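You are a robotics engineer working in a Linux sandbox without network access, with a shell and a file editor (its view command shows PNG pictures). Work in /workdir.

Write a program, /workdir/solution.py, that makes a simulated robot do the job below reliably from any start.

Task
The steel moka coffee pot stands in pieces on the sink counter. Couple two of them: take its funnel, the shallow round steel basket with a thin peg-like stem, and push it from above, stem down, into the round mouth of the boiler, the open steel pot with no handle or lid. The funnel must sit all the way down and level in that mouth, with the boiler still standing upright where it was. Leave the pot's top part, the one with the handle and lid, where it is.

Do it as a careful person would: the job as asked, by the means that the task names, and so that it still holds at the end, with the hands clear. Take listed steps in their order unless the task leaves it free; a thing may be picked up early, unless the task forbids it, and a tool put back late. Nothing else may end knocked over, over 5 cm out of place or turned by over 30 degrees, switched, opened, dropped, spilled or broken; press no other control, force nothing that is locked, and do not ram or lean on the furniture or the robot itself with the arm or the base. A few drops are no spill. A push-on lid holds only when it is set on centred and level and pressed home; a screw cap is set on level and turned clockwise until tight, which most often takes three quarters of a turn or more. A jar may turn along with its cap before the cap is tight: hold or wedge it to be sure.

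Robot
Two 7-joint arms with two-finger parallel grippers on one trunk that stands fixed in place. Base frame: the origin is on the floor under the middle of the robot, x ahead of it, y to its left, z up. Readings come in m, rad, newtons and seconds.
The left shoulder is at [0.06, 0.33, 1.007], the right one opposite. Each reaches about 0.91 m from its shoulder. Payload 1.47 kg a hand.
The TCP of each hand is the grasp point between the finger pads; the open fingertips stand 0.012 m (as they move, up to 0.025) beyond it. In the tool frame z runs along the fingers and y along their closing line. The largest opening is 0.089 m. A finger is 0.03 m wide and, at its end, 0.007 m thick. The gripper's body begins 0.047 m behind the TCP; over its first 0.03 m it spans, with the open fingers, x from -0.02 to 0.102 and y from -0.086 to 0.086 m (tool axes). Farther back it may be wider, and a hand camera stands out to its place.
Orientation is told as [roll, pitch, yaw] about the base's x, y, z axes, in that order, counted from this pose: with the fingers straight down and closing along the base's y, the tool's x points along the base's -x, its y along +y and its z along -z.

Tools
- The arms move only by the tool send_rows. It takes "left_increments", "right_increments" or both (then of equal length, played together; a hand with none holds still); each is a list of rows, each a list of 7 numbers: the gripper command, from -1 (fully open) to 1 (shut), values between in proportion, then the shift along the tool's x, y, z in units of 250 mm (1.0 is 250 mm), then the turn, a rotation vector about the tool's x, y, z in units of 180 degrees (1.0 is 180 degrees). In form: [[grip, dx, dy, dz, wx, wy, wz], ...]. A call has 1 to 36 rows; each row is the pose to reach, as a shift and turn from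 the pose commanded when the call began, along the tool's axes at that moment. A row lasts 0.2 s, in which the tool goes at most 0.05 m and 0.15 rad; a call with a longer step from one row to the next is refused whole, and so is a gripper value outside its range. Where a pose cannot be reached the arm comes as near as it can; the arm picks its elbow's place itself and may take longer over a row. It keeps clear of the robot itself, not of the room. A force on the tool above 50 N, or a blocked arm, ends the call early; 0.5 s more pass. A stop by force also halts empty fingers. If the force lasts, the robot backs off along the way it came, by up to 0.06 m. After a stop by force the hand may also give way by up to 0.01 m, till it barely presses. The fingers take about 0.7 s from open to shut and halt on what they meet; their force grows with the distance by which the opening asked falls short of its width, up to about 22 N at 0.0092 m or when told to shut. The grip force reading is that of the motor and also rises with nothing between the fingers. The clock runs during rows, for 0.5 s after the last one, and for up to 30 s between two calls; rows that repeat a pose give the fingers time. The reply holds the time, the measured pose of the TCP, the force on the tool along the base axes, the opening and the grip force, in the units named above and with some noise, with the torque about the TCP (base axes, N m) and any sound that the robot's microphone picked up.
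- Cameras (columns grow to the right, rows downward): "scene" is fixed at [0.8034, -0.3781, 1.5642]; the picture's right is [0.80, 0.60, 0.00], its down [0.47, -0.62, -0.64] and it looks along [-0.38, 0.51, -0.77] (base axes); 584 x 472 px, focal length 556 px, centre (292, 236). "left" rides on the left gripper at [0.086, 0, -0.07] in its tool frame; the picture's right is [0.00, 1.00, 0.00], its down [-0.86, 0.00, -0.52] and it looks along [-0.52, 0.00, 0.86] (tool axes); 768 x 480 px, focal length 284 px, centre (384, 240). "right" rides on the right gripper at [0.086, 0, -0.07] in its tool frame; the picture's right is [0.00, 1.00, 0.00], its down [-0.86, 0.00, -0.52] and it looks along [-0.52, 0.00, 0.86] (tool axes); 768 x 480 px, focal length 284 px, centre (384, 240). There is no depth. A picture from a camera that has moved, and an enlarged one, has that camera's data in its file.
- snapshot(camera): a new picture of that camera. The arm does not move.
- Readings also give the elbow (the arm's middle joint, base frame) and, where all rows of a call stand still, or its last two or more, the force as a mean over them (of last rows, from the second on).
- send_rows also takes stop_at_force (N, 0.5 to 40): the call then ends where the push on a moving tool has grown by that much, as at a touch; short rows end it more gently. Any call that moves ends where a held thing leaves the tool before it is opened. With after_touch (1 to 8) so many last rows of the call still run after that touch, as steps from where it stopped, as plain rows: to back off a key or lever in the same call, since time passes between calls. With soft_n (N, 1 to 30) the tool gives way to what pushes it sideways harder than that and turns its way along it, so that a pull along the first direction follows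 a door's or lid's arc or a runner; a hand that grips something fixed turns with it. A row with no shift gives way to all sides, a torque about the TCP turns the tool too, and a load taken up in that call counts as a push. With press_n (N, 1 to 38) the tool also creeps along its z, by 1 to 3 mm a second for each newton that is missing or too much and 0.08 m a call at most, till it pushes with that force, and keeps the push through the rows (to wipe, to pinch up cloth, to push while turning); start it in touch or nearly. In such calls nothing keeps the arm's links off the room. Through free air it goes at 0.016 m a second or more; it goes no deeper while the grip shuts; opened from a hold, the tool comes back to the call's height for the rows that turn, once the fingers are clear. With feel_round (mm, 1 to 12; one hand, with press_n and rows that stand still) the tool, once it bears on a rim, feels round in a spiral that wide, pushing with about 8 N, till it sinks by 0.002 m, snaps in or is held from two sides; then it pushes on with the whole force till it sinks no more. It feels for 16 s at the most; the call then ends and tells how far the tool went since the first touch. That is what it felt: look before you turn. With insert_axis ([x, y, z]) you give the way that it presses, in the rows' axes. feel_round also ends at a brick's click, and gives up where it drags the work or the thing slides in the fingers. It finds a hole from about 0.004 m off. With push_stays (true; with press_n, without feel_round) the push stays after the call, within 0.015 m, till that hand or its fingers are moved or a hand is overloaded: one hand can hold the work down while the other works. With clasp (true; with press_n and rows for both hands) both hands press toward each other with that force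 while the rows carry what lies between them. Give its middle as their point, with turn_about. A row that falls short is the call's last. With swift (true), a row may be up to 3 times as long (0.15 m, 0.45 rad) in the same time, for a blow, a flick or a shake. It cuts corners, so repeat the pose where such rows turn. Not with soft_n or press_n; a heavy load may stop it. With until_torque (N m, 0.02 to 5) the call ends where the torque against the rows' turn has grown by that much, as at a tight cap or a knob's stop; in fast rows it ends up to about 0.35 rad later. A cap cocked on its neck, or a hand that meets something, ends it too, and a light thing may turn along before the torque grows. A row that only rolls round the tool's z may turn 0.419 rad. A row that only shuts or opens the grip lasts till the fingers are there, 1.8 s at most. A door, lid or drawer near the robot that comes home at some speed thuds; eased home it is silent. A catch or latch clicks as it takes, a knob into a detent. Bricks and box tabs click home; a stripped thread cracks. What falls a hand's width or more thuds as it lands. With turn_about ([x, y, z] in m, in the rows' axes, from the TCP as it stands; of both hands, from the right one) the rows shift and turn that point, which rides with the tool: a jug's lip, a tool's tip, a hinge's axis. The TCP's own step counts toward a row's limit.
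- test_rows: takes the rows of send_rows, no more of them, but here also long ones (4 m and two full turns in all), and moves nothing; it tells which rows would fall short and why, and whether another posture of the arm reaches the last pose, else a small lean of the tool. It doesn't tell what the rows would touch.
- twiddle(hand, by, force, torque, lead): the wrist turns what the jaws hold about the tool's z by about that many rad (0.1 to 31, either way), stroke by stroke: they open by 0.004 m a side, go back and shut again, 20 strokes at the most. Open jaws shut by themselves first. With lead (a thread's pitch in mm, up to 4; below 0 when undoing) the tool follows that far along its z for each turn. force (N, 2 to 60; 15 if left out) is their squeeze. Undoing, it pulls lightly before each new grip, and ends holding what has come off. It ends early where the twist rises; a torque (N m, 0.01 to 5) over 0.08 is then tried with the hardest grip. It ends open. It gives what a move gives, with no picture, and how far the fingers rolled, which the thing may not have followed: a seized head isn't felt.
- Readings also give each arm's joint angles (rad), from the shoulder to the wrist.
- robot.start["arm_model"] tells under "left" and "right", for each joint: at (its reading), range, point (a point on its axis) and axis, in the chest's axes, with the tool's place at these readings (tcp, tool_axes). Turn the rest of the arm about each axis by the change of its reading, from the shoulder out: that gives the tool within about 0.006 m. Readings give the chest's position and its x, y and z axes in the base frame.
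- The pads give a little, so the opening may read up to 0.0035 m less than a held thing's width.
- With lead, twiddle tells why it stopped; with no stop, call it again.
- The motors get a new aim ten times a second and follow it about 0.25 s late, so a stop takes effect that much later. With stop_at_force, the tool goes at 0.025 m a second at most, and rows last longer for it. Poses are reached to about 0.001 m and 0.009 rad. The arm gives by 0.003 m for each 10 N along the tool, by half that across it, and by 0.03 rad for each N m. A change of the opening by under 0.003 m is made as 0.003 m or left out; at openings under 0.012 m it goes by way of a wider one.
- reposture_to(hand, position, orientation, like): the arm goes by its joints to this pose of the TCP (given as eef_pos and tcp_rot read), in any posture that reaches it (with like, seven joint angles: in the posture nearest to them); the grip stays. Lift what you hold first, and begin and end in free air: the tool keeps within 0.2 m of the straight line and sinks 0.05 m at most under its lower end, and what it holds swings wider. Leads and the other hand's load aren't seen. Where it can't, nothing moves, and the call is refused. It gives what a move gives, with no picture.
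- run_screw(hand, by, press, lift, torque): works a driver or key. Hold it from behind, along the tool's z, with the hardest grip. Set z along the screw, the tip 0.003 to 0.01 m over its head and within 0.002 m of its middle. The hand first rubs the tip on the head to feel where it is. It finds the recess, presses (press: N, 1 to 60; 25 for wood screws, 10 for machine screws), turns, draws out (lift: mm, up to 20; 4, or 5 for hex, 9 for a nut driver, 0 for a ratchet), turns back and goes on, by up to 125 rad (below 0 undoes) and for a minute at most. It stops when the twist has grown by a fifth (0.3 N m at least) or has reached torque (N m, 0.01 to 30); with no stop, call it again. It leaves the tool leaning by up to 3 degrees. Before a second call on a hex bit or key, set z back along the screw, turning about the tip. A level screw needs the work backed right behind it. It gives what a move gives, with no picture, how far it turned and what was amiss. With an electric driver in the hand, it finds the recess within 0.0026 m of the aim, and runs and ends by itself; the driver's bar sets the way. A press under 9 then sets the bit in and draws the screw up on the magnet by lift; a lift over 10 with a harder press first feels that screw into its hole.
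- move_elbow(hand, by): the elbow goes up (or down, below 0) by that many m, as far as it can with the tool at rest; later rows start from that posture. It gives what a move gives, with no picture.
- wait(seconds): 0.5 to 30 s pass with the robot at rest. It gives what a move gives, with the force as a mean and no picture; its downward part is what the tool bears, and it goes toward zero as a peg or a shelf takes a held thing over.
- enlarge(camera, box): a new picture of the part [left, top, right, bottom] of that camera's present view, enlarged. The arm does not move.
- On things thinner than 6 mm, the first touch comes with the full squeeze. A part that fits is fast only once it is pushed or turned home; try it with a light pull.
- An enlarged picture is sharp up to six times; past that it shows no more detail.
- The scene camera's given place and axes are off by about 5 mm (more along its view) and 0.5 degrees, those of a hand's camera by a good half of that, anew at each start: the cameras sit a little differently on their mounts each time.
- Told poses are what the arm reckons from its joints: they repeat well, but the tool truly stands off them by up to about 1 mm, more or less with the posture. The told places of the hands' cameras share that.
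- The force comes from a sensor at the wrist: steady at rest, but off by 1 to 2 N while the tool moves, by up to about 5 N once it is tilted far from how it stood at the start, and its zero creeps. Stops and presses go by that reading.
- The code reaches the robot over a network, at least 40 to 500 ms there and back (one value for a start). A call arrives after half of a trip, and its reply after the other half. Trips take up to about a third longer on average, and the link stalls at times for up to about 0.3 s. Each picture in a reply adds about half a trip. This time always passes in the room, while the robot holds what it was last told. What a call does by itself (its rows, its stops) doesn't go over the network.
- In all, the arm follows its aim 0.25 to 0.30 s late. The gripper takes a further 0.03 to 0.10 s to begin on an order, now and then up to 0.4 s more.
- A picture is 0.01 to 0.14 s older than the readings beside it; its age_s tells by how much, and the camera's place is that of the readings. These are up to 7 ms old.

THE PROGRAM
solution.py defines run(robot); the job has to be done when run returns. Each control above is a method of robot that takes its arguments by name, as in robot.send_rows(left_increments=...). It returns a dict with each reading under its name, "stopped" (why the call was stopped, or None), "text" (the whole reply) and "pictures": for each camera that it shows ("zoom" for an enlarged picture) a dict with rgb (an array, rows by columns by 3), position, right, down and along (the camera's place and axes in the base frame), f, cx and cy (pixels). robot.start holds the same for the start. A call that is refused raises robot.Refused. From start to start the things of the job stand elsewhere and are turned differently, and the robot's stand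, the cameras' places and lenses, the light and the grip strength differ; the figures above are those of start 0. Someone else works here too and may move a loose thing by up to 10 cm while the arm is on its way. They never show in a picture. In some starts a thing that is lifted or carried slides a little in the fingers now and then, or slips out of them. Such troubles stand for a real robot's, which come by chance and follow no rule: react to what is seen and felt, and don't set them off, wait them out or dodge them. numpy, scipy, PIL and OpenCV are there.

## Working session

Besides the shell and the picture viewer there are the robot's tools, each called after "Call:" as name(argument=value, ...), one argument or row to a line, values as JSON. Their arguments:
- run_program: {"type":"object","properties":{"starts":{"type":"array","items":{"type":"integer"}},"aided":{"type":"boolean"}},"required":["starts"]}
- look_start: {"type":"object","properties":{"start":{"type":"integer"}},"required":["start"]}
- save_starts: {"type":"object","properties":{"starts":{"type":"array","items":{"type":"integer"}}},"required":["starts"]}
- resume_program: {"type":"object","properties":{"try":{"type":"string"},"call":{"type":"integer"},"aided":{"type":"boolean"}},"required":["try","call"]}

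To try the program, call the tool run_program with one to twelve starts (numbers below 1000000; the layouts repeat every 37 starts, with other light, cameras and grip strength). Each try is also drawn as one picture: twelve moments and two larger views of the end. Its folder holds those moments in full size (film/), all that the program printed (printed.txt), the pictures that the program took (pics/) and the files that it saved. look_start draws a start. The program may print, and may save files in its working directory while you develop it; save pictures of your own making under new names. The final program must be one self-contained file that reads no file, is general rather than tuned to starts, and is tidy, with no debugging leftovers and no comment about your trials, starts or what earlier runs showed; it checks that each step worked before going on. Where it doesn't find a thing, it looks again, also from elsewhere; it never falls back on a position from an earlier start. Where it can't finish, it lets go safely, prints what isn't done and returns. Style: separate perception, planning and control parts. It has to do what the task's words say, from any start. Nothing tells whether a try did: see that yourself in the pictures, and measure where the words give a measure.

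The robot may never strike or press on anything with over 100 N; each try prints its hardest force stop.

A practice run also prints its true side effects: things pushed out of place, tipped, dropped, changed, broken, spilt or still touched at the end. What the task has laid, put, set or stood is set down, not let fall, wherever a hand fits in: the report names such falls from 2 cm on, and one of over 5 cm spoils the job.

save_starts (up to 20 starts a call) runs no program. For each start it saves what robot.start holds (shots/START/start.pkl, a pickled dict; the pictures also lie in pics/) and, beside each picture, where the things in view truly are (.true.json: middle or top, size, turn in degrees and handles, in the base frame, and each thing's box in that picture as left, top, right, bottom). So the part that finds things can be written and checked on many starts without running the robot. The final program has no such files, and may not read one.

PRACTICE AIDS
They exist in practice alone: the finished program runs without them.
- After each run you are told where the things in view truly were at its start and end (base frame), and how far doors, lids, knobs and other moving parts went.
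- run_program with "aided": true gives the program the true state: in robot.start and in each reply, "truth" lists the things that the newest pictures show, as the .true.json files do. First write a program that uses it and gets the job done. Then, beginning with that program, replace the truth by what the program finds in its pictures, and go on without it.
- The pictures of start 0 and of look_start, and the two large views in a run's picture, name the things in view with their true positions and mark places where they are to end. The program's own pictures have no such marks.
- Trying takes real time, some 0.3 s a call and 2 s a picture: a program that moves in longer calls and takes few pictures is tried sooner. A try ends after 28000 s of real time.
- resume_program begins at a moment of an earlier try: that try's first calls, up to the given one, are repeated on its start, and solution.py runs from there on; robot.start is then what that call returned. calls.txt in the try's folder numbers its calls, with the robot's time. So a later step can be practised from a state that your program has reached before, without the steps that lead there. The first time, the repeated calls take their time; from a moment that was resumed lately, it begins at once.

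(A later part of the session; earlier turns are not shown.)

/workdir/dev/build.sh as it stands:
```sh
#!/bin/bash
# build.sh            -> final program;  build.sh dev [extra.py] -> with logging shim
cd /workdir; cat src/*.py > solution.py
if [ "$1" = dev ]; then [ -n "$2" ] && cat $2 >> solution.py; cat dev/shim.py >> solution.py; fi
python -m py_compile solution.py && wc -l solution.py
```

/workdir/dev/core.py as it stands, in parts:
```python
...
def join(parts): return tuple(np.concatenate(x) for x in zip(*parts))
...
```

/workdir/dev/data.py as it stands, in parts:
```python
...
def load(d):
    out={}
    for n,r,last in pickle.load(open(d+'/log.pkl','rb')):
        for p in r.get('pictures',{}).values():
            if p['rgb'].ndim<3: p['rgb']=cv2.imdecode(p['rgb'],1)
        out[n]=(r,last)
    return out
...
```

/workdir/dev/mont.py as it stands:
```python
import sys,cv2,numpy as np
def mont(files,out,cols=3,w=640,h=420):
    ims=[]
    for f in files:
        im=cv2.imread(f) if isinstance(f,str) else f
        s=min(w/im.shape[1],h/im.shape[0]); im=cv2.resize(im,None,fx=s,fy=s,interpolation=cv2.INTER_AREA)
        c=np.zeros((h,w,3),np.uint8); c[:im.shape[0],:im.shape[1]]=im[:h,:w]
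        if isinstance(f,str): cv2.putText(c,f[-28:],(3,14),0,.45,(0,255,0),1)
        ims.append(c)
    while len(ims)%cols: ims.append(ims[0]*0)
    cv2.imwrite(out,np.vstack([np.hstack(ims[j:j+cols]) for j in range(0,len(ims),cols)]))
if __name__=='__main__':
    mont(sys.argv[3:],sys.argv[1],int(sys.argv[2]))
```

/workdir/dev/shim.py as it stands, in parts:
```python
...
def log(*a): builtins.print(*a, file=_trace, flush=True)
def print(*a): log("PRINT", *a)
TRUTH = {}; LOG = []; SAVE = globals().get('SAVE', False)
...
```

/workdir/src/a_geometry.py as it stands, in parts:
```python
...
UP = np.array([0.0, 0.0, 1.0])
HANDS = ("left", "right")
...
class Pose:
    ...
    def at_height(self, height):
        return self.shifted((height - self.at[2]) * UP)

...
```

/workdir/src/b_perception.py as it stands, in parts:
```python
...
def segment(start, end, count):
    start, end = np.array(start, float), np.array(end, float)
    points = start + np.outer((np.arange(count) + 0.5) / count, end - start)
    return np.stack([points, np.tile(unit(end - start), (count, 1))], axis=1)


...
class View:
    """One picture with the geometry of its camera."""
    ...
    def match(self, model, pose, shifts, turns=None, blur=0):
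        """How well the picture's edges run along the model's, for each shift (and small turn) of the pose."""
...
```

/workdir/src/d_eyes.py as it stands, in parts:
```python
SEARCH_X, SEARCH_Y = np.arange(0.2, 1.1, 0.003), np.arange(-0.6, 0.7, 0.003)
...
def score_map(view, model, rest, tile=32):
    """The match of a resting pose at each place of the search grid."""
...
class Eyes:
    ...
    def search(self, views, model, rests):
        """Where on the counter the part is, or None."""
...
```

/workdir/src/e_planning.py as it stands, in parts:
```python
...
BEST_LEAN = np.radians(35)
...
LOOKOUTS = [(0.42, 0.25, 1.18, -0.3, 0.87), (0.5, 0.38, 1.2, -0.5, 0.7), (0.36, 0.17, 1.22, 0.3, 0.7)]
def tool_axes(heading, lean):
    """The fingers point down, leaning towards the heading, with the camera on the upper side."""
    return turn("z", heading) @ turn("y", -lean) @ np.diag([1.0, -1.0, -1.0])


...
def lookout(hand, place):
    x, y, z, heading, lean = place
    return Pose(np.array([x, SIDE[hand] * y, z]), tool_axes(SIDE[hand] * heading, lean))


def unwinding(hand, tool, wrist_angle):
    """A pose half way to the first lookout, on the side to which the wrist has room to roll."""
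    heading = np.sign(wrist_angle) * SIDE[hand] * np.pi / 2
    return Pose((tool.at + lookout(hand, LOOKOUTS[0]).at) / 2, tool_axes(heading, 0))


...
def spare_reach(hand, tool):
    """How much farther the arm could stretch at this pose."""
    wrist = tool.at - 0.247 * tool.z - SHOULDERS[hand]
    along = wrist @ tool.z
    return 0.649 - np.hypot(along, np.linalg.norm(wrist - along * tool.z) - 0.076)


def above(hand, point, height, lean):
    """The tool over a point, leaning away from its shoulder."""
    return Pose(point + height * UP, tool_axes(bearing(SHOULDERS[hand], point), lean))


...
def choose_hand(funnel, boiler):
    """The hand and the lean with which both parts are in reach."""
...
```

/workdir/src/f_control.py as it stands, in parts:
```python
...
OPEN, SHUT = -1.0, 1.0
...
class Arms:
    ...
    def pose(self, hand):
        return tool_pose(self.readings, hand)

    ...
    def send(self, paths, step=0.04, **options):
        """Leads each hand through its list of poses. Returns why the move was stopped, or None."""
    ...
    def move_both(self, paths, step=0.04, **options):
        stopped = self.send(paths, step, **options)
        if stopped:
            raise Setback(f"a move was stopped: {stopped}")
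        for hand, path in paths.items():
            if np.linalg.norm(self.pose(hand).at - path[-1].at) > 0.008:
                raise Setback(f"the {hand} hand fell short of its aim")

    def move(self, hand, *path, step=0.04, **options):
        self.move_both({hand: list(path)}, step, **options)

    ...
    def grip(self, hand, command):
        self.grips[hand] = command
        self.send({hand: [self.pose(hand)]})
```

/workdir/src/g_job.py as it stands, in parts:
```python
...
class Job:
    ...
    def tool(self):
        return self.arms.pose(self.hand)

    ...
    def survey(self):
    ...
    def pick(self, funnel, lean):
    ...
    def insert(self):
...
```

```bash
cd /workdir && grep -v '^[0-9]* t=' runs/018_start15/trace.txt | cut -c1-900; ls runs/018_start15/pics; python dev/mont.py out/a.jpg 2 $(ls runs/018_start15/pics/*_right.png | tail -2)
```

```text
{'left': [0.295, -0.976, -0.079, 2.574, -0.012, 0.677, -0.073], 'right': [0.297, -0.979, -0.08, 2.578, -0.009, 0.674, -0.079]}
[0.195, -0.115, -0.017, 1.927, 0.003, 1.321, 0.176]
[0.115, -0.106, 0.063, 1.922, 0.003, 1.33, 1.752]
PROBE 1.57 0.0 0.7264 [0.3, 0.0, 0.0] [-0.01, 0.01, 0.0]
PROBE 1.57 0.05 0.7137 [-0.7, 0.3, 0.4] [-0.02, -0.07, 0.0]
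PROBE 1.57 0.08 0.7135 [-0.1, 0.1, 0.5] [-0.02, 0.0, -0.01]
PROBE 1.57 0.1 0.7191000000000001 [0.3, 0.5, 0.3] [-0.05, 0.02, 0.01]
PROBE 1.57 0.115 0.7434000000000001 [-0.6, 0.4, 0.9] [-0.1, -0.03, -0.01]
PROBE 1.57 0.13 0.7437 [-0.1, 0.4, 0.4] [-0.09, 0.0, 0.01]
PROBE 0.785 0.0 0.7264 [-0.1, -0.2, 0.4] [0.04, 0.02, 0.01]
PROBE 0.785 0.05 0.7135 [0.0, -0.4, 0.2] [0.04, 0.02, 0.0]
PROBE 0.785 0.08 0.7136 [-0.6, 0.0, 0.7] [-0.02, -0.05, 0.0]
PROBE 0.785 0.1 0.7136 [-0.2, -0.1, -0.2] [0.01, -0.04, -0.01]
PROBE 0.785 0.115 0.7190000000000001 [-0.4, 0.1, 0.7] [0.0, -0.04, 0.01]
PROBE 0.785 0.13 0.7435 [-0.6, 0.2, 0.4] [-0.05, -0.05, -0.03]
PROBE 0 0.0 0.7265 [0.1, 0.0, -0.3] [0.0, 0.02, 0.0]
PROBE 0 0.05 0.7136 [-0.3, 0.0, 0.2] [0.01, 0.0, 0.01]
PROBE 0 0.08 0.7135 [-0.3, 0.1, 0.5] [-0.01, -0.02, 0.01]
PROBE 0 0.1 0.7186 [-0.2, -0.1, 0.5] [0.02, 0.01, -0.01]
PROBE 0 0.115 0.7435 [-0.7, 0.5, 1.2] [-0.09, -0.02, -0.02]
PROBE 0 0.13 0.7436 [-0.3, 0.4, 0.7] [-0.06, 0.01, -0.01]
{'stopped': None, 'text': 'left hand would fall short: row 1, 2 (row 1: the arm is stretched; short by 0.445 m and 0.0 rad; another posture of the arm reaches the last pose)', 'left hand would fall short': 'row 1, 2 (row 1: the arm is stretched; short by 0.445 m and 0.0 rad; another posture of the arm reaches the last pose)', 'truth': [{'name': 'moka funnel', 'centre': [0.739, 0.016, 0.893], 'size': [0.072, 0.072, 0.086], 'yaw': 3.0, 'tilt': 0, 'foot_top_z': [0.85, 0.936]}, {'name': 'moka pot', 'centre': [0.579, -0.024, 0.895], 'size': [0.109, 0.109, 0.09], 'yaw': -17.0, 'tilt': 0, 'foot_top_z': [0.85, 0.94]}, {'name': 'kettle lid', 'centre': [0.784, -0.178, 1.065], 'handles': [[0.781, -0.161, 1.089]], 'moves': 'turns', 'axis': [0.98, 0.18, 0.0], 'pivot': [0.794, -0.232, 1.065], 'now': -0.0, 'shut_open': [0.0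, 82.0]}, {'name': 'sink tap', 'centre': [0.803, 0.36, 1.053], 'handles': [[0.8,
{'stopped': None, 'text': 'every row is in reach', 'every row is in reach': '', 'truth': [{'name': 'moka funnel', 'centre': [0.739, 0.016, 0.893], 'size': [0.072, 0.072, 0.086], 'yaw': 3.0, 'tilt': 0, 'foot_top_z': [0.85, 0.936]}, {'name': 'moka pot', 'centre': [0.579, -0.024, 0.895], 'size': [0.109, 0.109, 0.09], 'yaw': -17.0, 'tilt': 0, 'foot_top_z': [0.85, 0.94]}, {'name': 'kettle lid', 'centre': [0.784, -0.178, 1.065], 'handles': [[0.781, -0.161, 1.089]], 'moves': 'turns', 'axis': [0.98, 0.18, 0.0], 'pivot': [0.794, -0.232, 1.065], 'now': -0.0, 'shut_open': [0.0, 82.0]}, {'name': 'sink tap', 'centre': [0.803, 0.36, 1.053], 'handles': [[0.8, 0.36, 1.053]], 'moves': 'turns', 'axis': [-1.0, 0.0, 0.0], 'pivot': [0.82, 0.36, 1.053], 'now': 0.0, 'shut_open': [0.0, 120.0]}, {'name': 'moka lid', 'centre': [0.65, -0.4, 0.976], 'handles': [[0.65, -0.4, 1.0]], 'moves': 'turns', 'axis': [0.0, 1.
000_left.json
000_left.png
000_right.json
000_right.png
000_scene.json
000_scene.png
007_right.json
007_right.png
009_right.json
009_right.png
```

View /workdir/out/a.jpg

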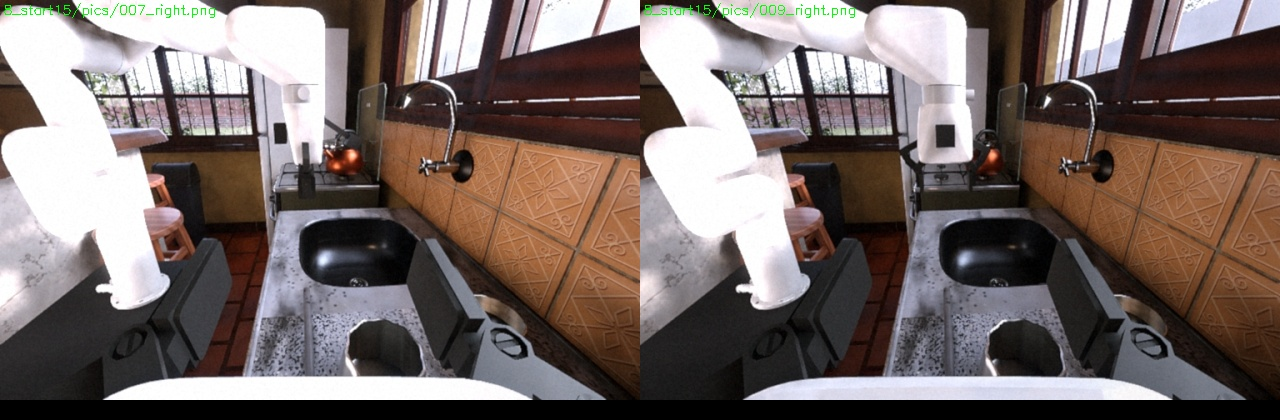

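```bash
cd /workdir
cat > dev/x5.py <<'E'

SAVE = True
def run(robot):
    job = Job(robot); arms = job.arms
    rng = np.random.default_rng(int(abs(robot.start["left_eef_pos"][0] * 1e4 + robot.start["right_eef_pos"][2] * 1e6)))
    arms.move_both({h: [unwinding(h, arms.pose(h), arms.readings[h + "_joint angles"][6])] for h in HANDS})
    funnel = job.survey()
    things = {}
    for r in [robot.snapshot(camera=c) for c in ("left", "right", "scene")]:
        things.update({x["name"]: x for x in r["truth"]})
    ref = {"moka lid": (.65, -.4), "kettle lid": (.784, -.178), "sponge": (.481, -.479), "sink tap": (.803, .36)}
    k = [n for n in ref if n in things][0]; shift = np.array([*(np.array(things[k]["centre"][:2]) - ref[k]), 0])
    log("SHIFT", shift.round(2).tolist())
    job.hand, lean = "left", choose_hand(funnel, funnel)[1]
    lean = max(lean, [l for l in np.arange(BEST_LEAN, 1.3, .05) if spare_reach("left", above("left", funnel.at, .12, l)) > .02][0])
    job.pick(funnel, lean)
    if rng.random() < 0.45: at = np.array([rng.uniform(.55, .72), rng.uniform(.2, .3), 0]) + shift
    else: at = funnel.at * [1, 1, 0]
    t = job.tool
    arms.send({"left": [Pose(at + (0.95 + rng.uniform(0.01, .1)) * UP, Rotation.from_rotvec(rng.normal(0, .1, 3)).as_matrix() @ t.axes)]})
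    arms.grip("left", OPEN); robot.wait(seconds=2)
    arms.move("left", job.tool.at_height(1.08))
    arms.move_both({h: [lookout(h, LOOKOUTS[0])] for h in HANDS})
    for c in ("left", "right", "scene"): r = robot.snapshot(camera=c)
    log("ERR", {k: v.tolist() for k, v in job.eyes.errors.items()})
    f = np.array(TRUTH["f"]["centre"]); log("FALLEN", (f - shift).round(3), TRUTH["f"])
    at = np.array([.645 - .13, .343, .99]) + shift if f[2] < .84 else np.array([f[0] - .1, f[1], 1.03])
    arms.send({"left": [Pose(at, tool_axes(0, BEST_LEAN))]})
    robot.snapshot(camera="left"); log("FALLEN2", TRUTH["f"])
E
dev/build.sh dev dev/x5.py
```

```text
786 solution.py
```

Call:
run_program(
  starts=[112,113,114,115,116,117,118,119,120,121,122,123],
  aided=true,
)

```text
start 112: the program ran to its end; ended at 40 s after 33 calls; force stops 0; side effects: none; picture: runs/019_start112/film.png
truly, at the start (base frame, m): moka funnel middle [0.73, -0.053, 0.893], turned 158.0 degrees; moka pot top [0.708, -0.226, 0.854], turned 131.0 degrees; sponge middle [0.631, -0.479, 0.87]; moka pot middle [0.708, -0.226, 0.895], turned 131.0 degrees
truly, at the end (base frame, m): moka funnel middle [0.725, 0.379, 0.738], turned 126.0 degrees; moka pot top [0.708, -0.226, 0.854], turned 131.0 degrees; moka pot middle [0.708, -0.226, 0.895], turned 131.0 degrees; sponge middle [0.631, -0.479, 0.87]
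truly, parts that move: kettle lid turns from 0 (shut) to 82 (open) degrees: -0 at the start, -0 to -0 on the way, -0 at the end; kettle switch turns from 0 (shut) to 14 (open) degrees: 0 at the start, 0 to 0 on the way, 0 at the end; moka lid turns from 0 (shut) to 100 (open) degrees: -0 at the start, -0 to -0 on the way, -0 at the end

start 113: the program ran to its end; ended at 49 s after 33 calls; force stops 0; side effects: none; picture: runs/019_start113/film.png
truly, at the start (base frame, m): moka funnel middle [0.727, 0.081, 0.893], turned -41.0 degrees; moka pot top [0.764, -0.222, 0.854], turned 1.0 degrees; front right burner knob middle [0.496, 0.885, 0.785], turned to 0.0 degrees (shut 0.0, open 160.0); burner cap middle [0.635, 0.95, 0.877], turned -90.0 degrees
truly, at the end (base frame, m): moka funnel middle [0.756, 0.101, 0.874], turned 14.0 degrees; moka pot top [0.764, -0.222, 0.854], turned 1.0 degrees; moka pot middle [0.764, -0.222, 0.895], turned 1.0 degrees; sink tap middle [0.953, 0.36, 1.053], turned to 0.0 degrees (shut 0.0, open 120.0); kettle lid middle [0.934, -0.178, 1.065], turned to -0.0 degrees (shut 0.0, open 82.0); electric kettle middle [0.939, -0.205, 0.966], turned -80.0 degrees; kettle base middle [0.932, -0.174, 0.862], turned -80.0 degrees; blue cloth middle [0.93, -0.175, 0.851], its own corners [[0.827, -0.275, 0.851], [1.024, -0.28, 0.851], [1.03, -0.082, 0.853], [0.833, -0.076, 0.851]], 100% lying open; sponge middle [0.631, -0.479, 0.87]
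truly, parts that move: front right burner knob turns from 0 (shut) to 160 (open) degrees: 0 at the start, 0 to 0 on the way, 0 at the end; kettle lid turns from 0 (shut) to 82 (open) degrees: -0 at the start, -0 to -0 on the way, -0 at the end; sink tap turns from 0 (shut) to 120 (open) degrees: 0 at the start, 0 to 0 on the way, 0 at the end; kettle switch turns from 0 (shut) to 14 (open) degrees: 0 at the start, 0 to 0 on the way, 0 at the end

start 114: the program ran to its end; ended at 39 s after 33 calls; force stops 0; side effects: none; picture: runs/019_start114/film.png
truly, at the start (base frame, m): moka funnel middle [0.677, -0.013, 0.893], turned -144.0 degrees; moka pot top [0.614, -0.172, 0.854], turned 13.0 degrees; moka pot middle [0.614, -0.172, 0.895], turned 13.0 degrees
truly, at the end (base frame, m): moka funnel middle [0.619, 0.325, 0.738], turned -125.0 degrees; moka pot top [0.614, -0.172, 0.854], turned 13.0 degrees; moka pot middle [0.614, -0.172, 0.895], turned 13.0 degrees; moka lid middle [0.7, -0.45, 0.976], turned to -0.0 degrees (shut 0.0, open 100.0); kettle lid middle [0.834, -0.228, 1.065], turned to -0.0 degrees (shut 0.0, open 82.0); sponge middle [0.531, -0.529, 0.87]
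truly, parts that move: moka lid turns from 0 (shut) to 100 (open) degrees: -0 at the start, -0 to -0 on the way, -0 at the end; kettle lid turns from 0 (shut) to 82 (open) degrees: -0 at the start, -0 to -0 on the way, -0 at the end; sink tap turns from 0 (shut) to 120 (open) degrees: 0 at the start, 0 to 0 on the way, 0 at the end; kettle switch turns from 0 (shut) to 14 (open) degrees: 0 at the start, 0 to 0 on the way, 0 at the end

start 115: the program ran to its end; ended at 37 s after 32 calls; force stops 0; side effects: moka funnel was dropped, not set down; picture: runs/019_start115/film.png
truly, at the start (base frame, m): moka funnel middle [0.907, 0.181, 0.893], turned -90.0 degrees; sponge middle [0.631, -0.329, 0.87]; moka pot middle [0.743, 0.029, 0.895], turned -179.0 degrees
truly, at the end (base frame, m): moka funnel middle [0.737, 0.422, 0.76], turned 50.0 degrees; sink tap middle [0.953, 0.51, 1.053], turned to 0.0 degrees (shut 0.0, open 120.0); sponge middle [0.631, -0.329, 0.87]; moka lid middle [0.8, -0.25, 0.976], turned to -0.0 degrees (shut 0.0, open 100.0)
truly, parts that move: moka lid turns from 0 (shut) to 100 (open) degrees: -0 at the start, -0 to -0 on the way, -0 at the end; kettle lid turns from 0 (shut) to 82 (open) degrees: -0 at the start, -0 to -0 on the way, -0 at the end; sink tap turns from 0 (shut) to 120 (open) degrees: 0 at the start, 0 to 0 on the way, 0 at the end; kettle switch turns from 0 (shut) to 14 (open) degrees: 0 at the start, 0 to 0 on the way, 0 at the end

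start 116: the program ran to its end; ended at 51 s after 33 calls; force stops 0; side effects: none; picture: runs/019_start116/film.png
truly, at the start (base frame, m): moka funnel middle [0.805, 0.235, 0.893], turned 177.0 degrees; moka pot middle [0.713, 0.004, 0.895], turned 117.0 degrees
truly, at the end (base frame, m): moka funnel middle [0.88, 0.121, 0.874], turned -108.0 degrees; moka pot middle [0.713, 0.004, 0.895], turned 117.0 degrees; electric kettle middle [0.939, -0.105, 0.966], turned -80.0 degrees; kettle base middle [0.932, -0.074, 0.862], turned -80.0 degrees; blue cloth middle [0.93, -0.075, 0.851], its own corners [[0.827, -0.175, 0.851], [1.024, -0.18, 0.851], [1.03, 0.018, 0.853], [0.833, 0.024, 0.851]], 100% lying open; kettle switch middle [0.952, -0.177, 0.889], turned to 0.0 degrees (shut 0.0, open 14.0); sponge middle [0.631, -0.379, 0.87]; moka lid middle [0.8, -0.3, 0.976], turned to -0.0 degrees (shut 0.0, open 100.0); moka top middle [0.825, -0.3, 0.909], turned 0.0 degrees
truly, parts that move: moka lid turns from 0 (shut) to 100 (open) degrees: -0 at the start, -0 to -0 on the way, -0 at the end; kettle switch turns from 0 (shut) to 14 (open) degrees: 0 at the start, 0 to 0 on the way, 0 at the end

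start 117: the program ran to its end; ended at 51 s after 33 calls; force stops 0; side effects: none; picture: runs/019_start117/film.png
truly, at the start (base frame, m): moka funnel middle [0.783, 0.071, 0.893], turned -177.0 degrees; moka pot top [0.653, -0.17, 0.856], turned 165.0 degrees; moka pot middle [0.655, -0.17, 0.897], turned 165.0 degrees; sponge middle [0.581, -0.429, 0.87]; moka lid middle [0.75, -0.35, 0.976], turned to -0.0 degrees (shut 0.0, open 100.0)
truly, at the end (base frame, m): moka funnel middle [0.797, 0.462, 0.74], turned 17.0 degrees; moka pot top [0.653, -0.17, 0.856], turned 165.0 degrees; sink tap middle [0.903, 0.41, 1.053], turned to 0.0 degrees (shut 0.0, open 120.0); moka pot middle [0.655, -0.17, 0.897], turned 165.0 degrees; sponge middle [0.581, -0.429, 0.87]; moka lid middle [0.75, -0.35, 0.976], turned to -0.0 degrees (shut 0.0, open 100.0)
truly, parts that move: moka lid turns from 0 (shut) to 100 (open) degrees: -0 at the start, -0 to -0 on the way, -0 at the end; kettle lid turns from 0 (shut) to 82 (open) degrees: -0 at the start, -0 to -0 on the way, -0 at the end; sink tap turns from 0 (shut) to 120 (open) degrees: 0 at the start, 0 to 0 on the way, 0 at the end; kettle switch turns from 0 (shut) to 14 (open) degrees: 0 at the start, 0 to 0 on the way, 0 at the end

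start 118: the program ran to its end; ended at 37 s after 33 calls; force stops 0; side effects: moka funnel was dropped, not set down; picture: runs/019_start118/film.png
truly, at the start (base frame, m): moka funnel middle [0.739, 0.084, 0.893], turned 70.0 degrees; moka pot top [0.664, -0.11, 0.854], turned -29.0 degrees; moka pot middle [0.664, -0.11, 0.895], turned -29.0 degrees
truly, at the end (base frame, m): moka funnel middle [0.751, 0.362, 0.738], turned -152.0 degrees; moka pot top [0.664, -0.11, 0.854], turned -29.0 degrees; moka pot middle [0.664, -0.11, 0.895], turned -29.0 degrees; moka lid middle [0.75, -0.4, 0.976], turned to -0.0 degrees (shut 0.0, open 100.0); sponge middle [0.581, -0.479, 0.87]
truly, parts that move: moka lid turns from 0 (shut) to 100 (open) degrees: -0 at the start, -0 to -0 on the way, -0 at the end; sink tap turns from 0 (shut) to 120 (open) degrees: 0 at the start, 0 to 0 on the way, 0 at the end; kettle switch turns from 0 (shut) to 14 (open) degrees: 0 at the start, 0 to 0 on the way, 0 at the end

start 119: the program ran to its end; ended at 51 s after 33 calls; force stops 0; side effects: none; picture: runs/019_start119/film.png
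truly, at the start (base frame, m): moka funnel middle [0.844, 0.137, 0.893], turned 31.0 degrees; moka pot top [0.663, -0.128, 0.854], turned -136.0 degrees; moka pot middle [0.663, -0.128, 0.895], turned -136.0 degrees
truly, at the end (base frame, m): moka funnel middle [0.848, 0.131, 0.893], turned 24.0 degrees; moka pot top [0.663, -0.128, 0.854], turned -136.0 degrees; kettle lid middle [0.884, -0.128, 1.065], turned to -0.0 degrees (shut 0.0, open 82.0); moka pot middle [0.663, -0.128, 0.895], turned -136.0 degrees; sink tap middle [0.903, 0.41, 1.053], turned to 0.0 degrees (shut 0.0, open 120.0); electric kettle middle [0.889, -0.155, 0.966], turned -80.0 degrees; kettle base middle [0.882, -0.124, 0.862], turned -80.0 degrees; blue cloth middle [0.88, -0.125, 0.851], its own corners [[0.777, -0.225, 0.851], [0.974, -0.23, 0.851], [0.98, -0.032, 0.853], [0.783, -0.026, 0.851]], 100% lying open; sponge middle [0.581, -0.429, 0.87]; moka lid middle [0.75, -0.35, 0.976], turned to -0.0 degrees (shut 0.0, open 100.0); kettle switch middle [0.902, -0.227, 0.889], turned to 0.0 degrees (shut 0.0, open 14.0)
truly, parts that move: moka lid turns from 0 (shut) to 100 (open) degrees: -0 at the start, -0 to -0 on the way, -0 at the end; kettle lid turns from 0 (shut) to 82 (open) degrees: -0 at the start, -0 to -0 on the way, -0 at the end; sink tap turns from 0 (shut) to 120 (open) degrees: 0 at the start, 0 to 0 on the way, 0 at the end; kettle switch turns from 0 (shut) to 14 (open) degrees: 0 at the start, 0 to 0 on the way, 0 at the end

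start 120: the program ran to its end; ended at 34 s after 33 calls; force stops 0; side effects: none; picture: runs/019_start120/film.png
truly, at the start (base frame, m): moka funnel middle [0.719, 0.151, 0.893], turned -128.0 degrees; moka pot middle [0.725, -0.094, 0.895], turned 76.0 degrees; sponge middle [0.631, -0.429, 0.87]
truly, at the end (base frame, m): moka funnel middle [0.713, 0.159, 0.874], turned -164.0 degrees; moka pot middle [0.725, -0.094, 0.895], turned 76.0 degrees; sponge middle [0.631, -0.429, 0.87]; kettle lid middle [0.934, -0.128, 1.065], turned to -0.0 degrees (shut 0.0, open 82.0); moka lid middle [0.8, -0.35, 0.976], turned to -0.0 degrees (shut 0.0, open 100.0)
truly, parts that move: moka lid turns from 0 (shut) to 100 (open) degrees: -0 at the start, -0 to -0 on the way, -0 at the end; kettle lid turns from 0 (shut) to 82 (open) degrees: -0 at the start, -0 to -0 on the way, -0 at the end; kettle switch turns from 0 (shut) to 14 (open) degrees: 0 at the start, 0 to 0 on the way, 0 at the end

start 121: the program ran to its end; ended at 43 s after 33 calls; force stops 0; side effects: none; picture: runs/019_start121/film.png
truly, at the start (base frame, m): moka funnel middle [0.696, 0.177, 0.893], turned -150.0 degrees; sponge middle [0.581, -0.379, 0.87]; moka pot middle [0.688, -0.16, 0.895], turned 96.0 degrees; moka lid middle [0.75, -0.3, 0.976], turned to -0.0 degrees (shut 0.0, open 100.0)
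truly, at the end (base frame, m): moka funnel middle [0.786, 0.41, 0.738], turned -149.0 degrees; sponge middle [0.581, -0.379, 0.87]; moka lid middle [0.75, -0.3, 0.976], turned to -0.0 degrees (shut 0.0, open 100.0); moka pot middle [0.688, -0.16, 0.895], turned 96.0 degrees; moka top middle [0.775, -0.3, 0.909], turned 0.0 degrees
truly, parts that move: moka lid turns from 0 (shut) to 100 (open) degrees: -0 at the start, -0 to -0 on the way, -0 at the end; kettle lid turns from 0 (shut) to 82 (open) degrees: -0 at the start, -0 to -0 on the way, -0 at the end; sink tap turns from 0 (shut) to 120 (open) degrees: 0 at the start, 0 to 0 on the way, 0 at the end; kettle switch turns from 0 (shut) to 14 (open) degrees: 0 at the start, 0 to 0 on the way, 0 at the end

start 122: the program ran to its end; ended at 32 s after 33 calls; force stops 0; side effects: moka funnel was dropped, not set down; picture: runs/019_start122/film.png
truly, at the start (base frame, m): moka funnel middle [0.692, 0.075, 0.893], turned 57.0 degrees; moka pot middle [0.482, -0.035, 0.895], turned 11.0 degrees; kettle lid middle [0.684, -0.178, 1.065], turned to -0.0 degrees (shut 0.0, open 82.0); moka lid middle [0.55, -0.4, 0.976], turned to -0.0 degrees (shut 0.0, open 100.0); electric kettle middle [0.689, -0.205, 0.966], turned -80.0 degrees; sink tap middle [0.703, 0.36, 1.053], turned to 0.0 degrees (shut 0.0, open 120.0); moka top middle [0.575, -0.4, 0.909], turned 0.0 degrees; sponge middle [0.381, -0.479, 0.87]
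truly, at the end (base frame, m): moka funnel middle [0.582, 0.291, 0.757], turned 48.0 degrees; moka lid middle [0.55, -0.4, 0.976], turned to -0.0 degrees (shut 0.0, open 100.0); kettle lid middle [0.684, -0.178, 1.065], turned to -0.0 degrees (shut 0.0, open 82.0); moka top middle [0.575, -0.4, 0.909], turned 0.0 degrees; electric kettle middle [0.689, -0.205, 0.966], turned -80.0 degrees; moka pot middle [0.482, -0.035, 0.895], turned 11.0 degrees; sponge middle [0.381, -0.479, 0.87]; kettle switch middle [0.702, -0.277, 0.889], turned to 0.0 degrees (shut 0.0, open 14.0); kettle base middle [0.682, -0.174, 0.862], turned -80.0 degrees; blue cloth middle [0.68, -0.175, 0.851], its own corners [[0.577, -0.275, 0.851], [0.774, -0.28, 0.851], [0.78, -0.082, 0.853], [0.583, -0.076, 0.851]], 100% lying open
truly, parts that move: kettle lid turns from 0 (shut) to 82 (open) degrees: -0 at the start, -0 to -0 on the way, -0 at the end; moka lid turns from 0 (shut) to 100 (open) degrees: -0 at the start, -0 to -0 on the way, -0 at the end; sink tap turns from 0 (shut) to 120 (open) degrees: 0 at the start, 0 to 0 on the way, 0 at the end; kettle switch turns from 0 (shut) to 14 (open) degrees: 0 at the start, 0 to 0 on the way, 0 at the end

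start 123: the program ran to its end; ended at 34 s after 33 calls; force stops 0; side effects: none; picture: runs/019_start123/film.png
truly, at the start (base frame, m): moka funnel middle [0.665, 0.203, 0.893], turned 180.0 degrees; moka pot top [0.679, -0.103, 0.854], turned 40.0 degrees; moka pot middle [0.679, -0.103, 0.895], turned 40.0 degrees; sponge middle [0.581, -0.329, 0.87]; moka lid middle [0.75, -0.25, 0.976], turned to -0.0 degrees (shut 0.0, open 100.0)
truly, at the end (base frame, m): moka funnel middle [0.637, 0.262, 0.874], turned -140.0 degrees; moka pot top [0.679, -0.103, 0.854], turned 40.0 degrees; sponge middle [0.581, -0.329, 0.87]; moka lid middle [0.75, -0.25, 0.976], turned to -0.0 degrees (shut 0.0, open 100.0); moka pot middle [0.679, -0.103, 0.895], turned 40.0 degrees; moka top middle [0.775, -0.25, 0.909], turned 0.0 degrees
truly, parts that move: moka lid turns from 0 (shut) to 100 (open) degrees: -0 at the start, -0 to -0 on the way, -0 at the end; kettle lid turns from 0 (shut) to 82 (open) degrees: -0 at the start, -0 to -0 on the way, -0 at the end; sink tap turns from 0 (shut) to 120 (open) degrees: 0 at the start, 0 to 0 on the way, 0 at the end; kettle switch turns from 0 (shut) to 14 (open) degrees: 0 at the start, 0 to 0 on the way, 0 at the end
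```

```bash
cd /workdir && grep -h 'FALLEN ' runs/019_*/trace.txt | cut -c1-200; python dev/mont.py out/a.jpg 3 $(for d in runs/019_*; do ls $d/pics/*_left.png | tail -1; done)
```

```text
FALLEN [0.575 0.379 0.738] {'name': 'moka funnel', 'centre': [0.725, 0.379, 0.738], 'size': [0.072, 0.072, 0.086], 'yaw': 126.0, 'tilt': 65, 'foot_top_z': [0.674, 0.801]}
FALLEN [0.606 0.101 0.874] {'name': 'moka funnel', 'centre': [0.756, 0.101, 0.874], 'size': [0.072, 0.072, 0.086], 'yaw': 14.0, 'tilt': 65, 'foot_top_z': [0.81, 0.937]}
FALLEN [0.569 0.375 0.738] {'name': 'moka funnel', 'centre': [0.619, 0.325, 0.738], 'size': [0.072, 0.072, 0.086], 'yaw': -125.0, 'tilt': 65, 'foot_top_z': [0.674, 0.801]}
FALLEN [0.587 0.272 0.76 ] {'name': 'moka funnel', 'centre': [0.737, 0.422, 0.76], 'size': [0.072, 0.072, 0.086], 'yaw': 50.0, 'tilt': 174, 'foot_top_z': [0.713, 0.807]}
FALLEN [0.73  0.021 0.874] {'name': 'moka funnel', 'centre': [0.88, 0.121, 0.874], 'size': [0.072, 0.072, 0.086], 'yaw': -108.0, 'tilt': 65, 'foot_top_z': [0.81, 0.937]}
FALLEN [0.697 0.412 0.74 ] {'name': 'moka funnel', 'centre': [0.797, 0.462, 0.74], 'size': [0.072, 0.072, 0.086], 'yaw': 17.0, 'tilt': 68, 'foot_top_z': [0.677, 0.802]}
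FALLEN [0.651 0.362 0.738] {'name': 'moka funnel', 'centre': [0.751, 0.362, 0.738], 'size': [0.072, 0.072, 0.086], 'yaw': -152.0, 'tilt': 65, 'foot_top_z': [0.674, 0.801]}
FALLEN [0.748 0.081 0.893] {'name': 'moka funnel', 'centre': [0.848, 0.131, 0.893], 'size': [0.072, 0.072, 0.086], 'yaw': 24.0, 'tilt': 0, 'foot_top_z': [0.85, 0.936]}
FALLEN [0.563 0.109 0.874] {'name': 'moka funnel', 'centre': [0.713, 0.159, 0.874], 'size': [0.072, 0.072, 0.086], 'yaw': -164.0, 'tilt': 65, 'foot_top_z': [0.81, 0.937]}
FALLEN [0.686 0.31  0.738] {'name': 'moka funnel', 'centre': [0.786, 0.41, 0.738], 'size': [0.072, 0.072, 0.086], 'yaw': -149.0, 'tilt': 65, 'foot_top_z': [0.674, 0.801]}
FALLEN [0.682 0.291 0.757] {'name': 'moka funnel', 'centre': [0.582, 0.291, 0.757], 'size': [0.072, 0.072, 0.086], 'yaw': 48.0, 'tilt': 0, 'foot_top_z': [0.714, 0.8]}
FALLEN [0.537 0.112 0.874] {'name': 'moka funnel', 'centre': [0.637, 0.262, 0.874], 'size': [0.072, 0.072, 0.086], 'yaw': -140.0, 'tilt': 65, 'foot_top_z': [0.81, 0.937]}
```

View /workdir/out/a.jpg

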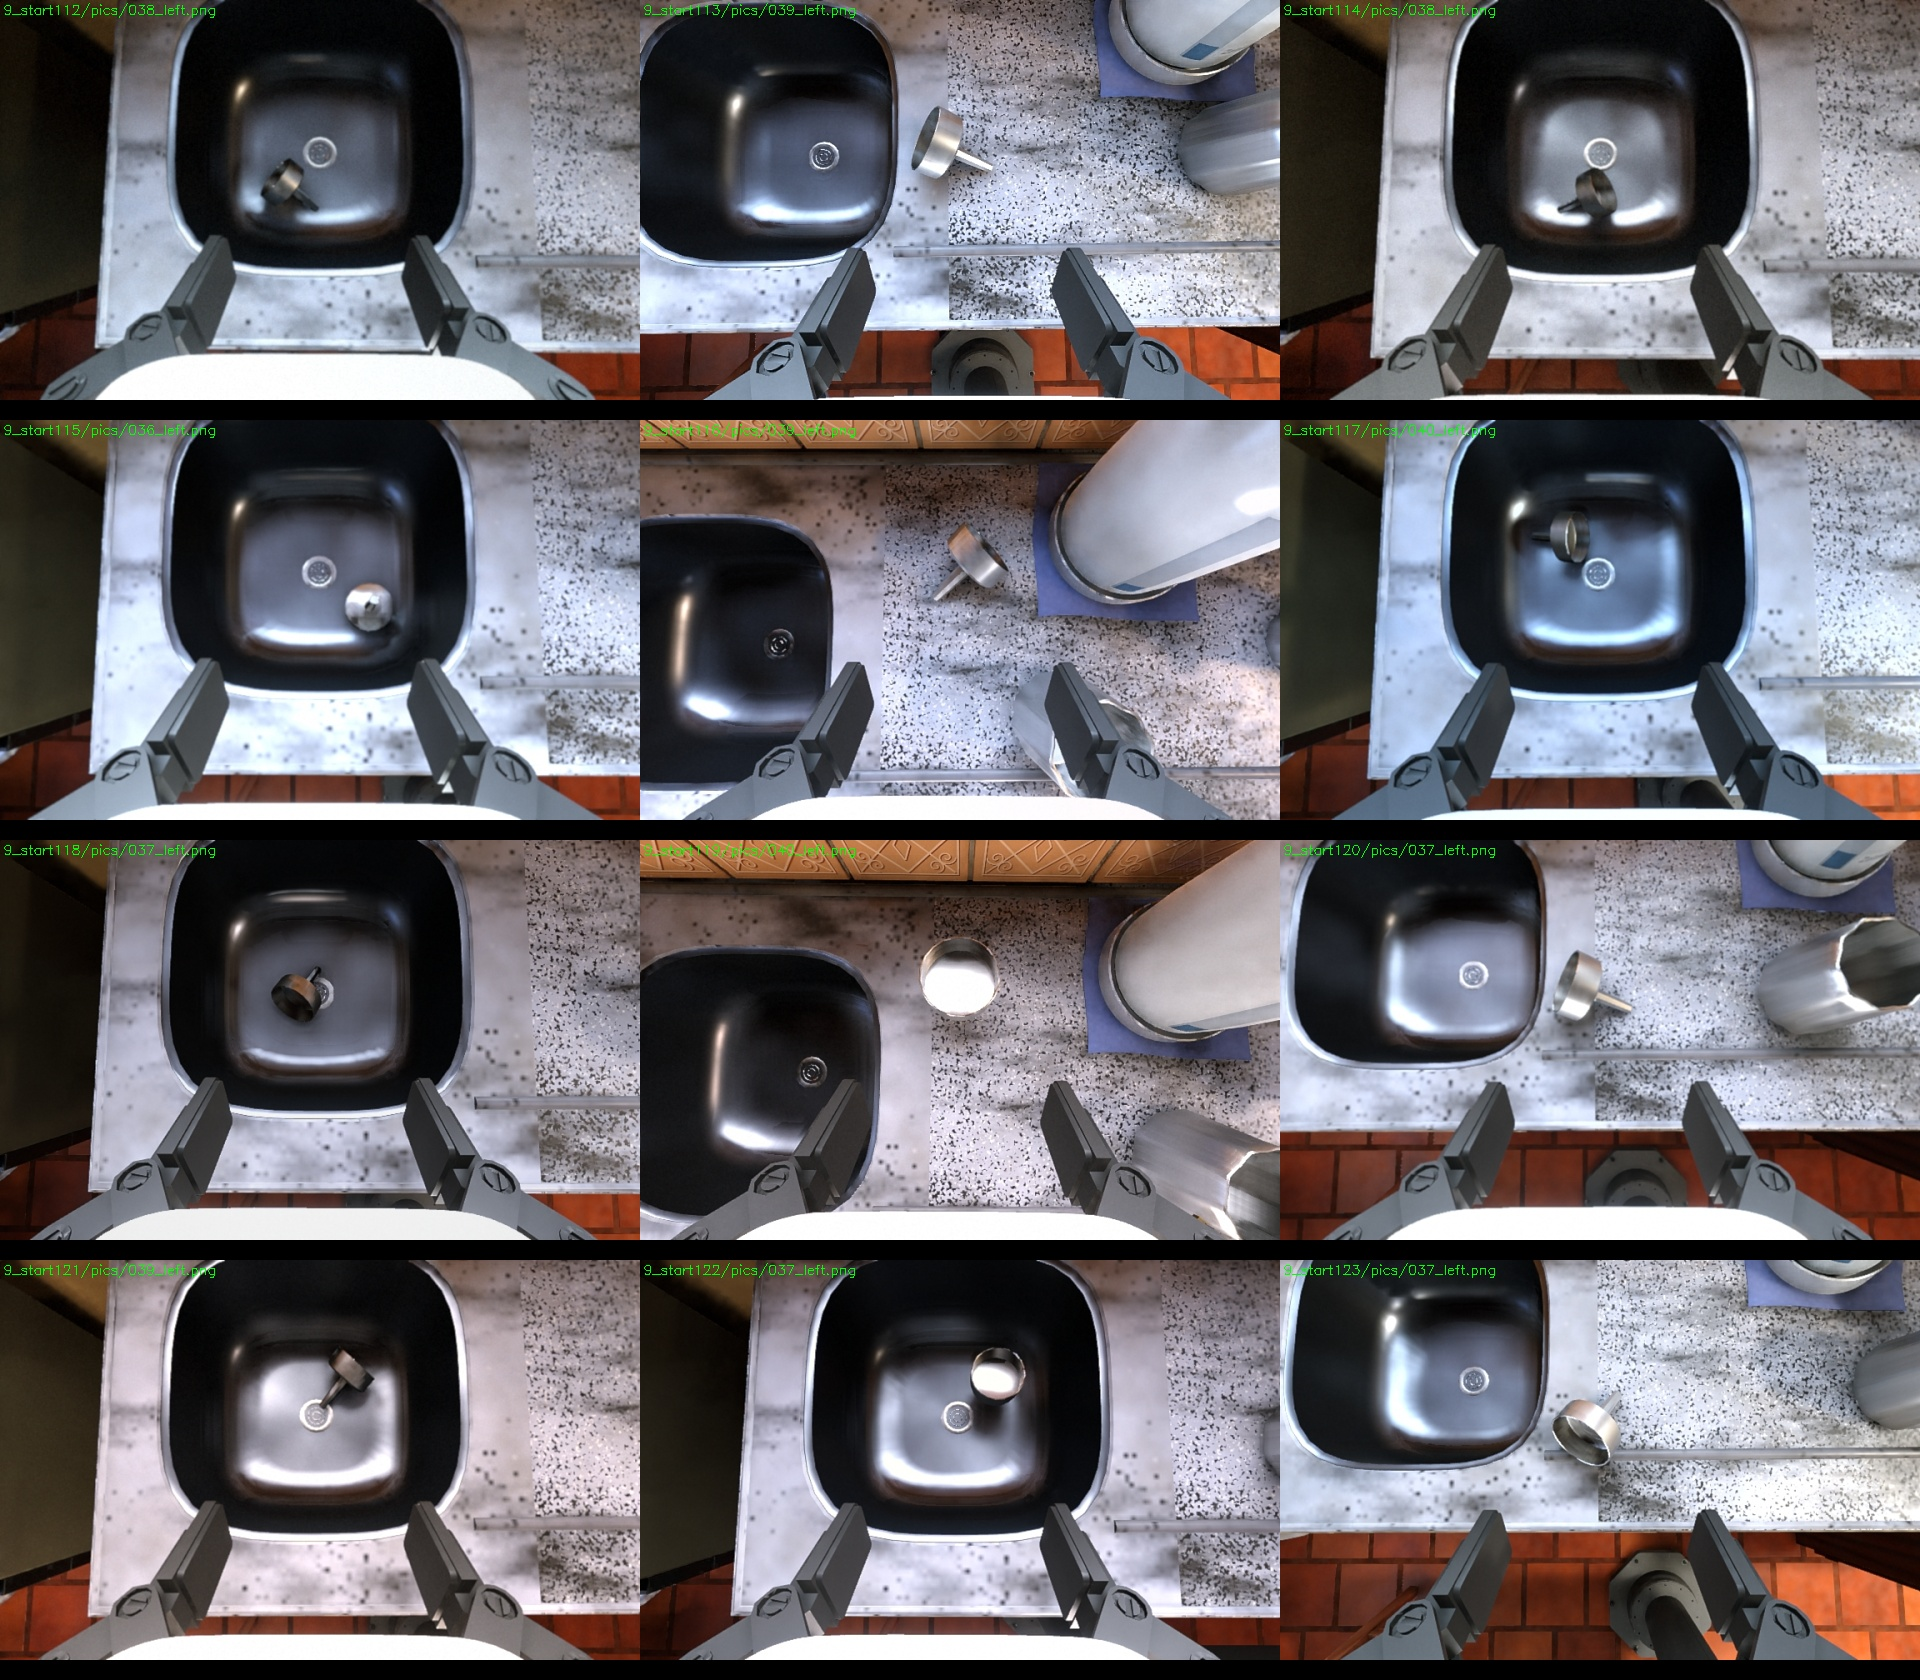

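```bash
cd /workdir && cat > dev/fal.py <<'E'
import sys,time,pickle,glob,re; sys.path.insert(0,'dev')
exec(''.join(open(f).read() for f in sorted(glob.glob('src/[a-e]_*.py'))))
from mont import mont
np.set_printoptions(suppress=True, precision=4, linewidth=200)
def fallen(d):
    T=open(d+'/trace.txt').read(); err={k:np.array(v) for k,v in eval(re.search('ERR (.*)',T)[1]).items()}
    shift=np.array(eval(re.search('SHIFT (.*)',T)[1])); L=pickle.load(open(d+'/log.pkl','rb'))[-4:]
    V=[]
    for n,cam,pics,tr in L:
        p=dict(pics[cam]); p['rgb']=cv2.imdecode(p['rgb'],1); v=View(p,err[cam]); v.rgb=p['rgb']; V.append(v)
    return dict(name=d[-3:],views=dict(zip(('left','right','scene'),V)),near=V[3],shift=shift,truth=L[-1][3])
E
cat > dev/t6.py <<'E'
exec(open('dev/fal.py').read())
D=[fallen(d) for d in sorted(glob.glob('runs/019_*'))]
class S:
    def __init__(s,a,b,n):
        t=np.linspace(0,2*np.pi,41); c=np.column_stack([np.cos(t),np.sin(t)]); c/= (np.abs(c)**n).sum(1,keepdims=True)**(1/n)
        P=np.column_stack([c*[a,b],0*t]); s.w=np.concatenate([segment(p,q,4) for p,q in zip(P,P[1:])])
    def edges(s,eye): return s.w
from scipy.optimize import minimize
def f(p,blur):
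    m=S(p[2],p[3],p[4]*100); return -np.mean([d['views']['left'].match(m,Pose(d['shift']+[p[0],p[1],.85],np.eye(3)),np.zeros((1,3)),blur=blur)[0] for d in D])
for a0 in (.155,.168):
  p=np.array([.645,.343,a0,a0,.035])
  for blur in (3,1):
    r=minimize(f,p,args=(blur,),method='Nelder-Mead',options=dict(initial_simplex=np.vstack([p,p+.004*np.eye(5)]))); p=r.x; print(blur,p,r.fun)
m=S(p[2],p[3],p[4]*100)
for d in D:
    s=score_map(d['views']['left'],m,Pose(.85*UP,np.eye(3))); i,j=np.unravel_index(s.argmax(),s.shape); b=s.max(); s[max(i-8,0):i+9,max(j-8,0):j+9]=0
    print(d['name'],np.array([SEARCH_X[i],SEARCH_Y[j]])-d['shift'][:2],b,s.max())
E
python dev/t6.py
```

```text
3 [0.6422 0.3422 0.1617 0.1589 0.0335] -0.6292144060134888
1 [0.6428 0.343  0.1636 0.157  0.0323] -0.8160781860351562
3 [0.6421 0.3422 0.1617 0.1588 0.0335] -0.6292083859443665
1 [0.6422 0.343  0.1641 0.1569 0.0321] -0.8162301182746887
112 [0.638 0.342] 0.8373685 0.34964067
113 [0.641 0.345] 0.8801645 0.40493923
114 [0.645 0.341] 0.8838665 0.3793965
115 [0.644 0.342] 0.8468261 0.35824308
116 [0.641 0.344] 0.8956172 0.3555612
117 [0.64  0.343] 0.91331893 0.4446248
118 [0.646 0.342] 0.8690027 0.420551
119 [0.643 0.343] 0.83191586 0.42782897
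120 [0.638 0.343] 0.8647102 0.39519644
121 [0.64  0.341] 0.9208573 0.35658857
122 [0.648 0.342] 0.7631885 0.35476324
123 [0.64  0.342] 0.914735 0.33122596
```

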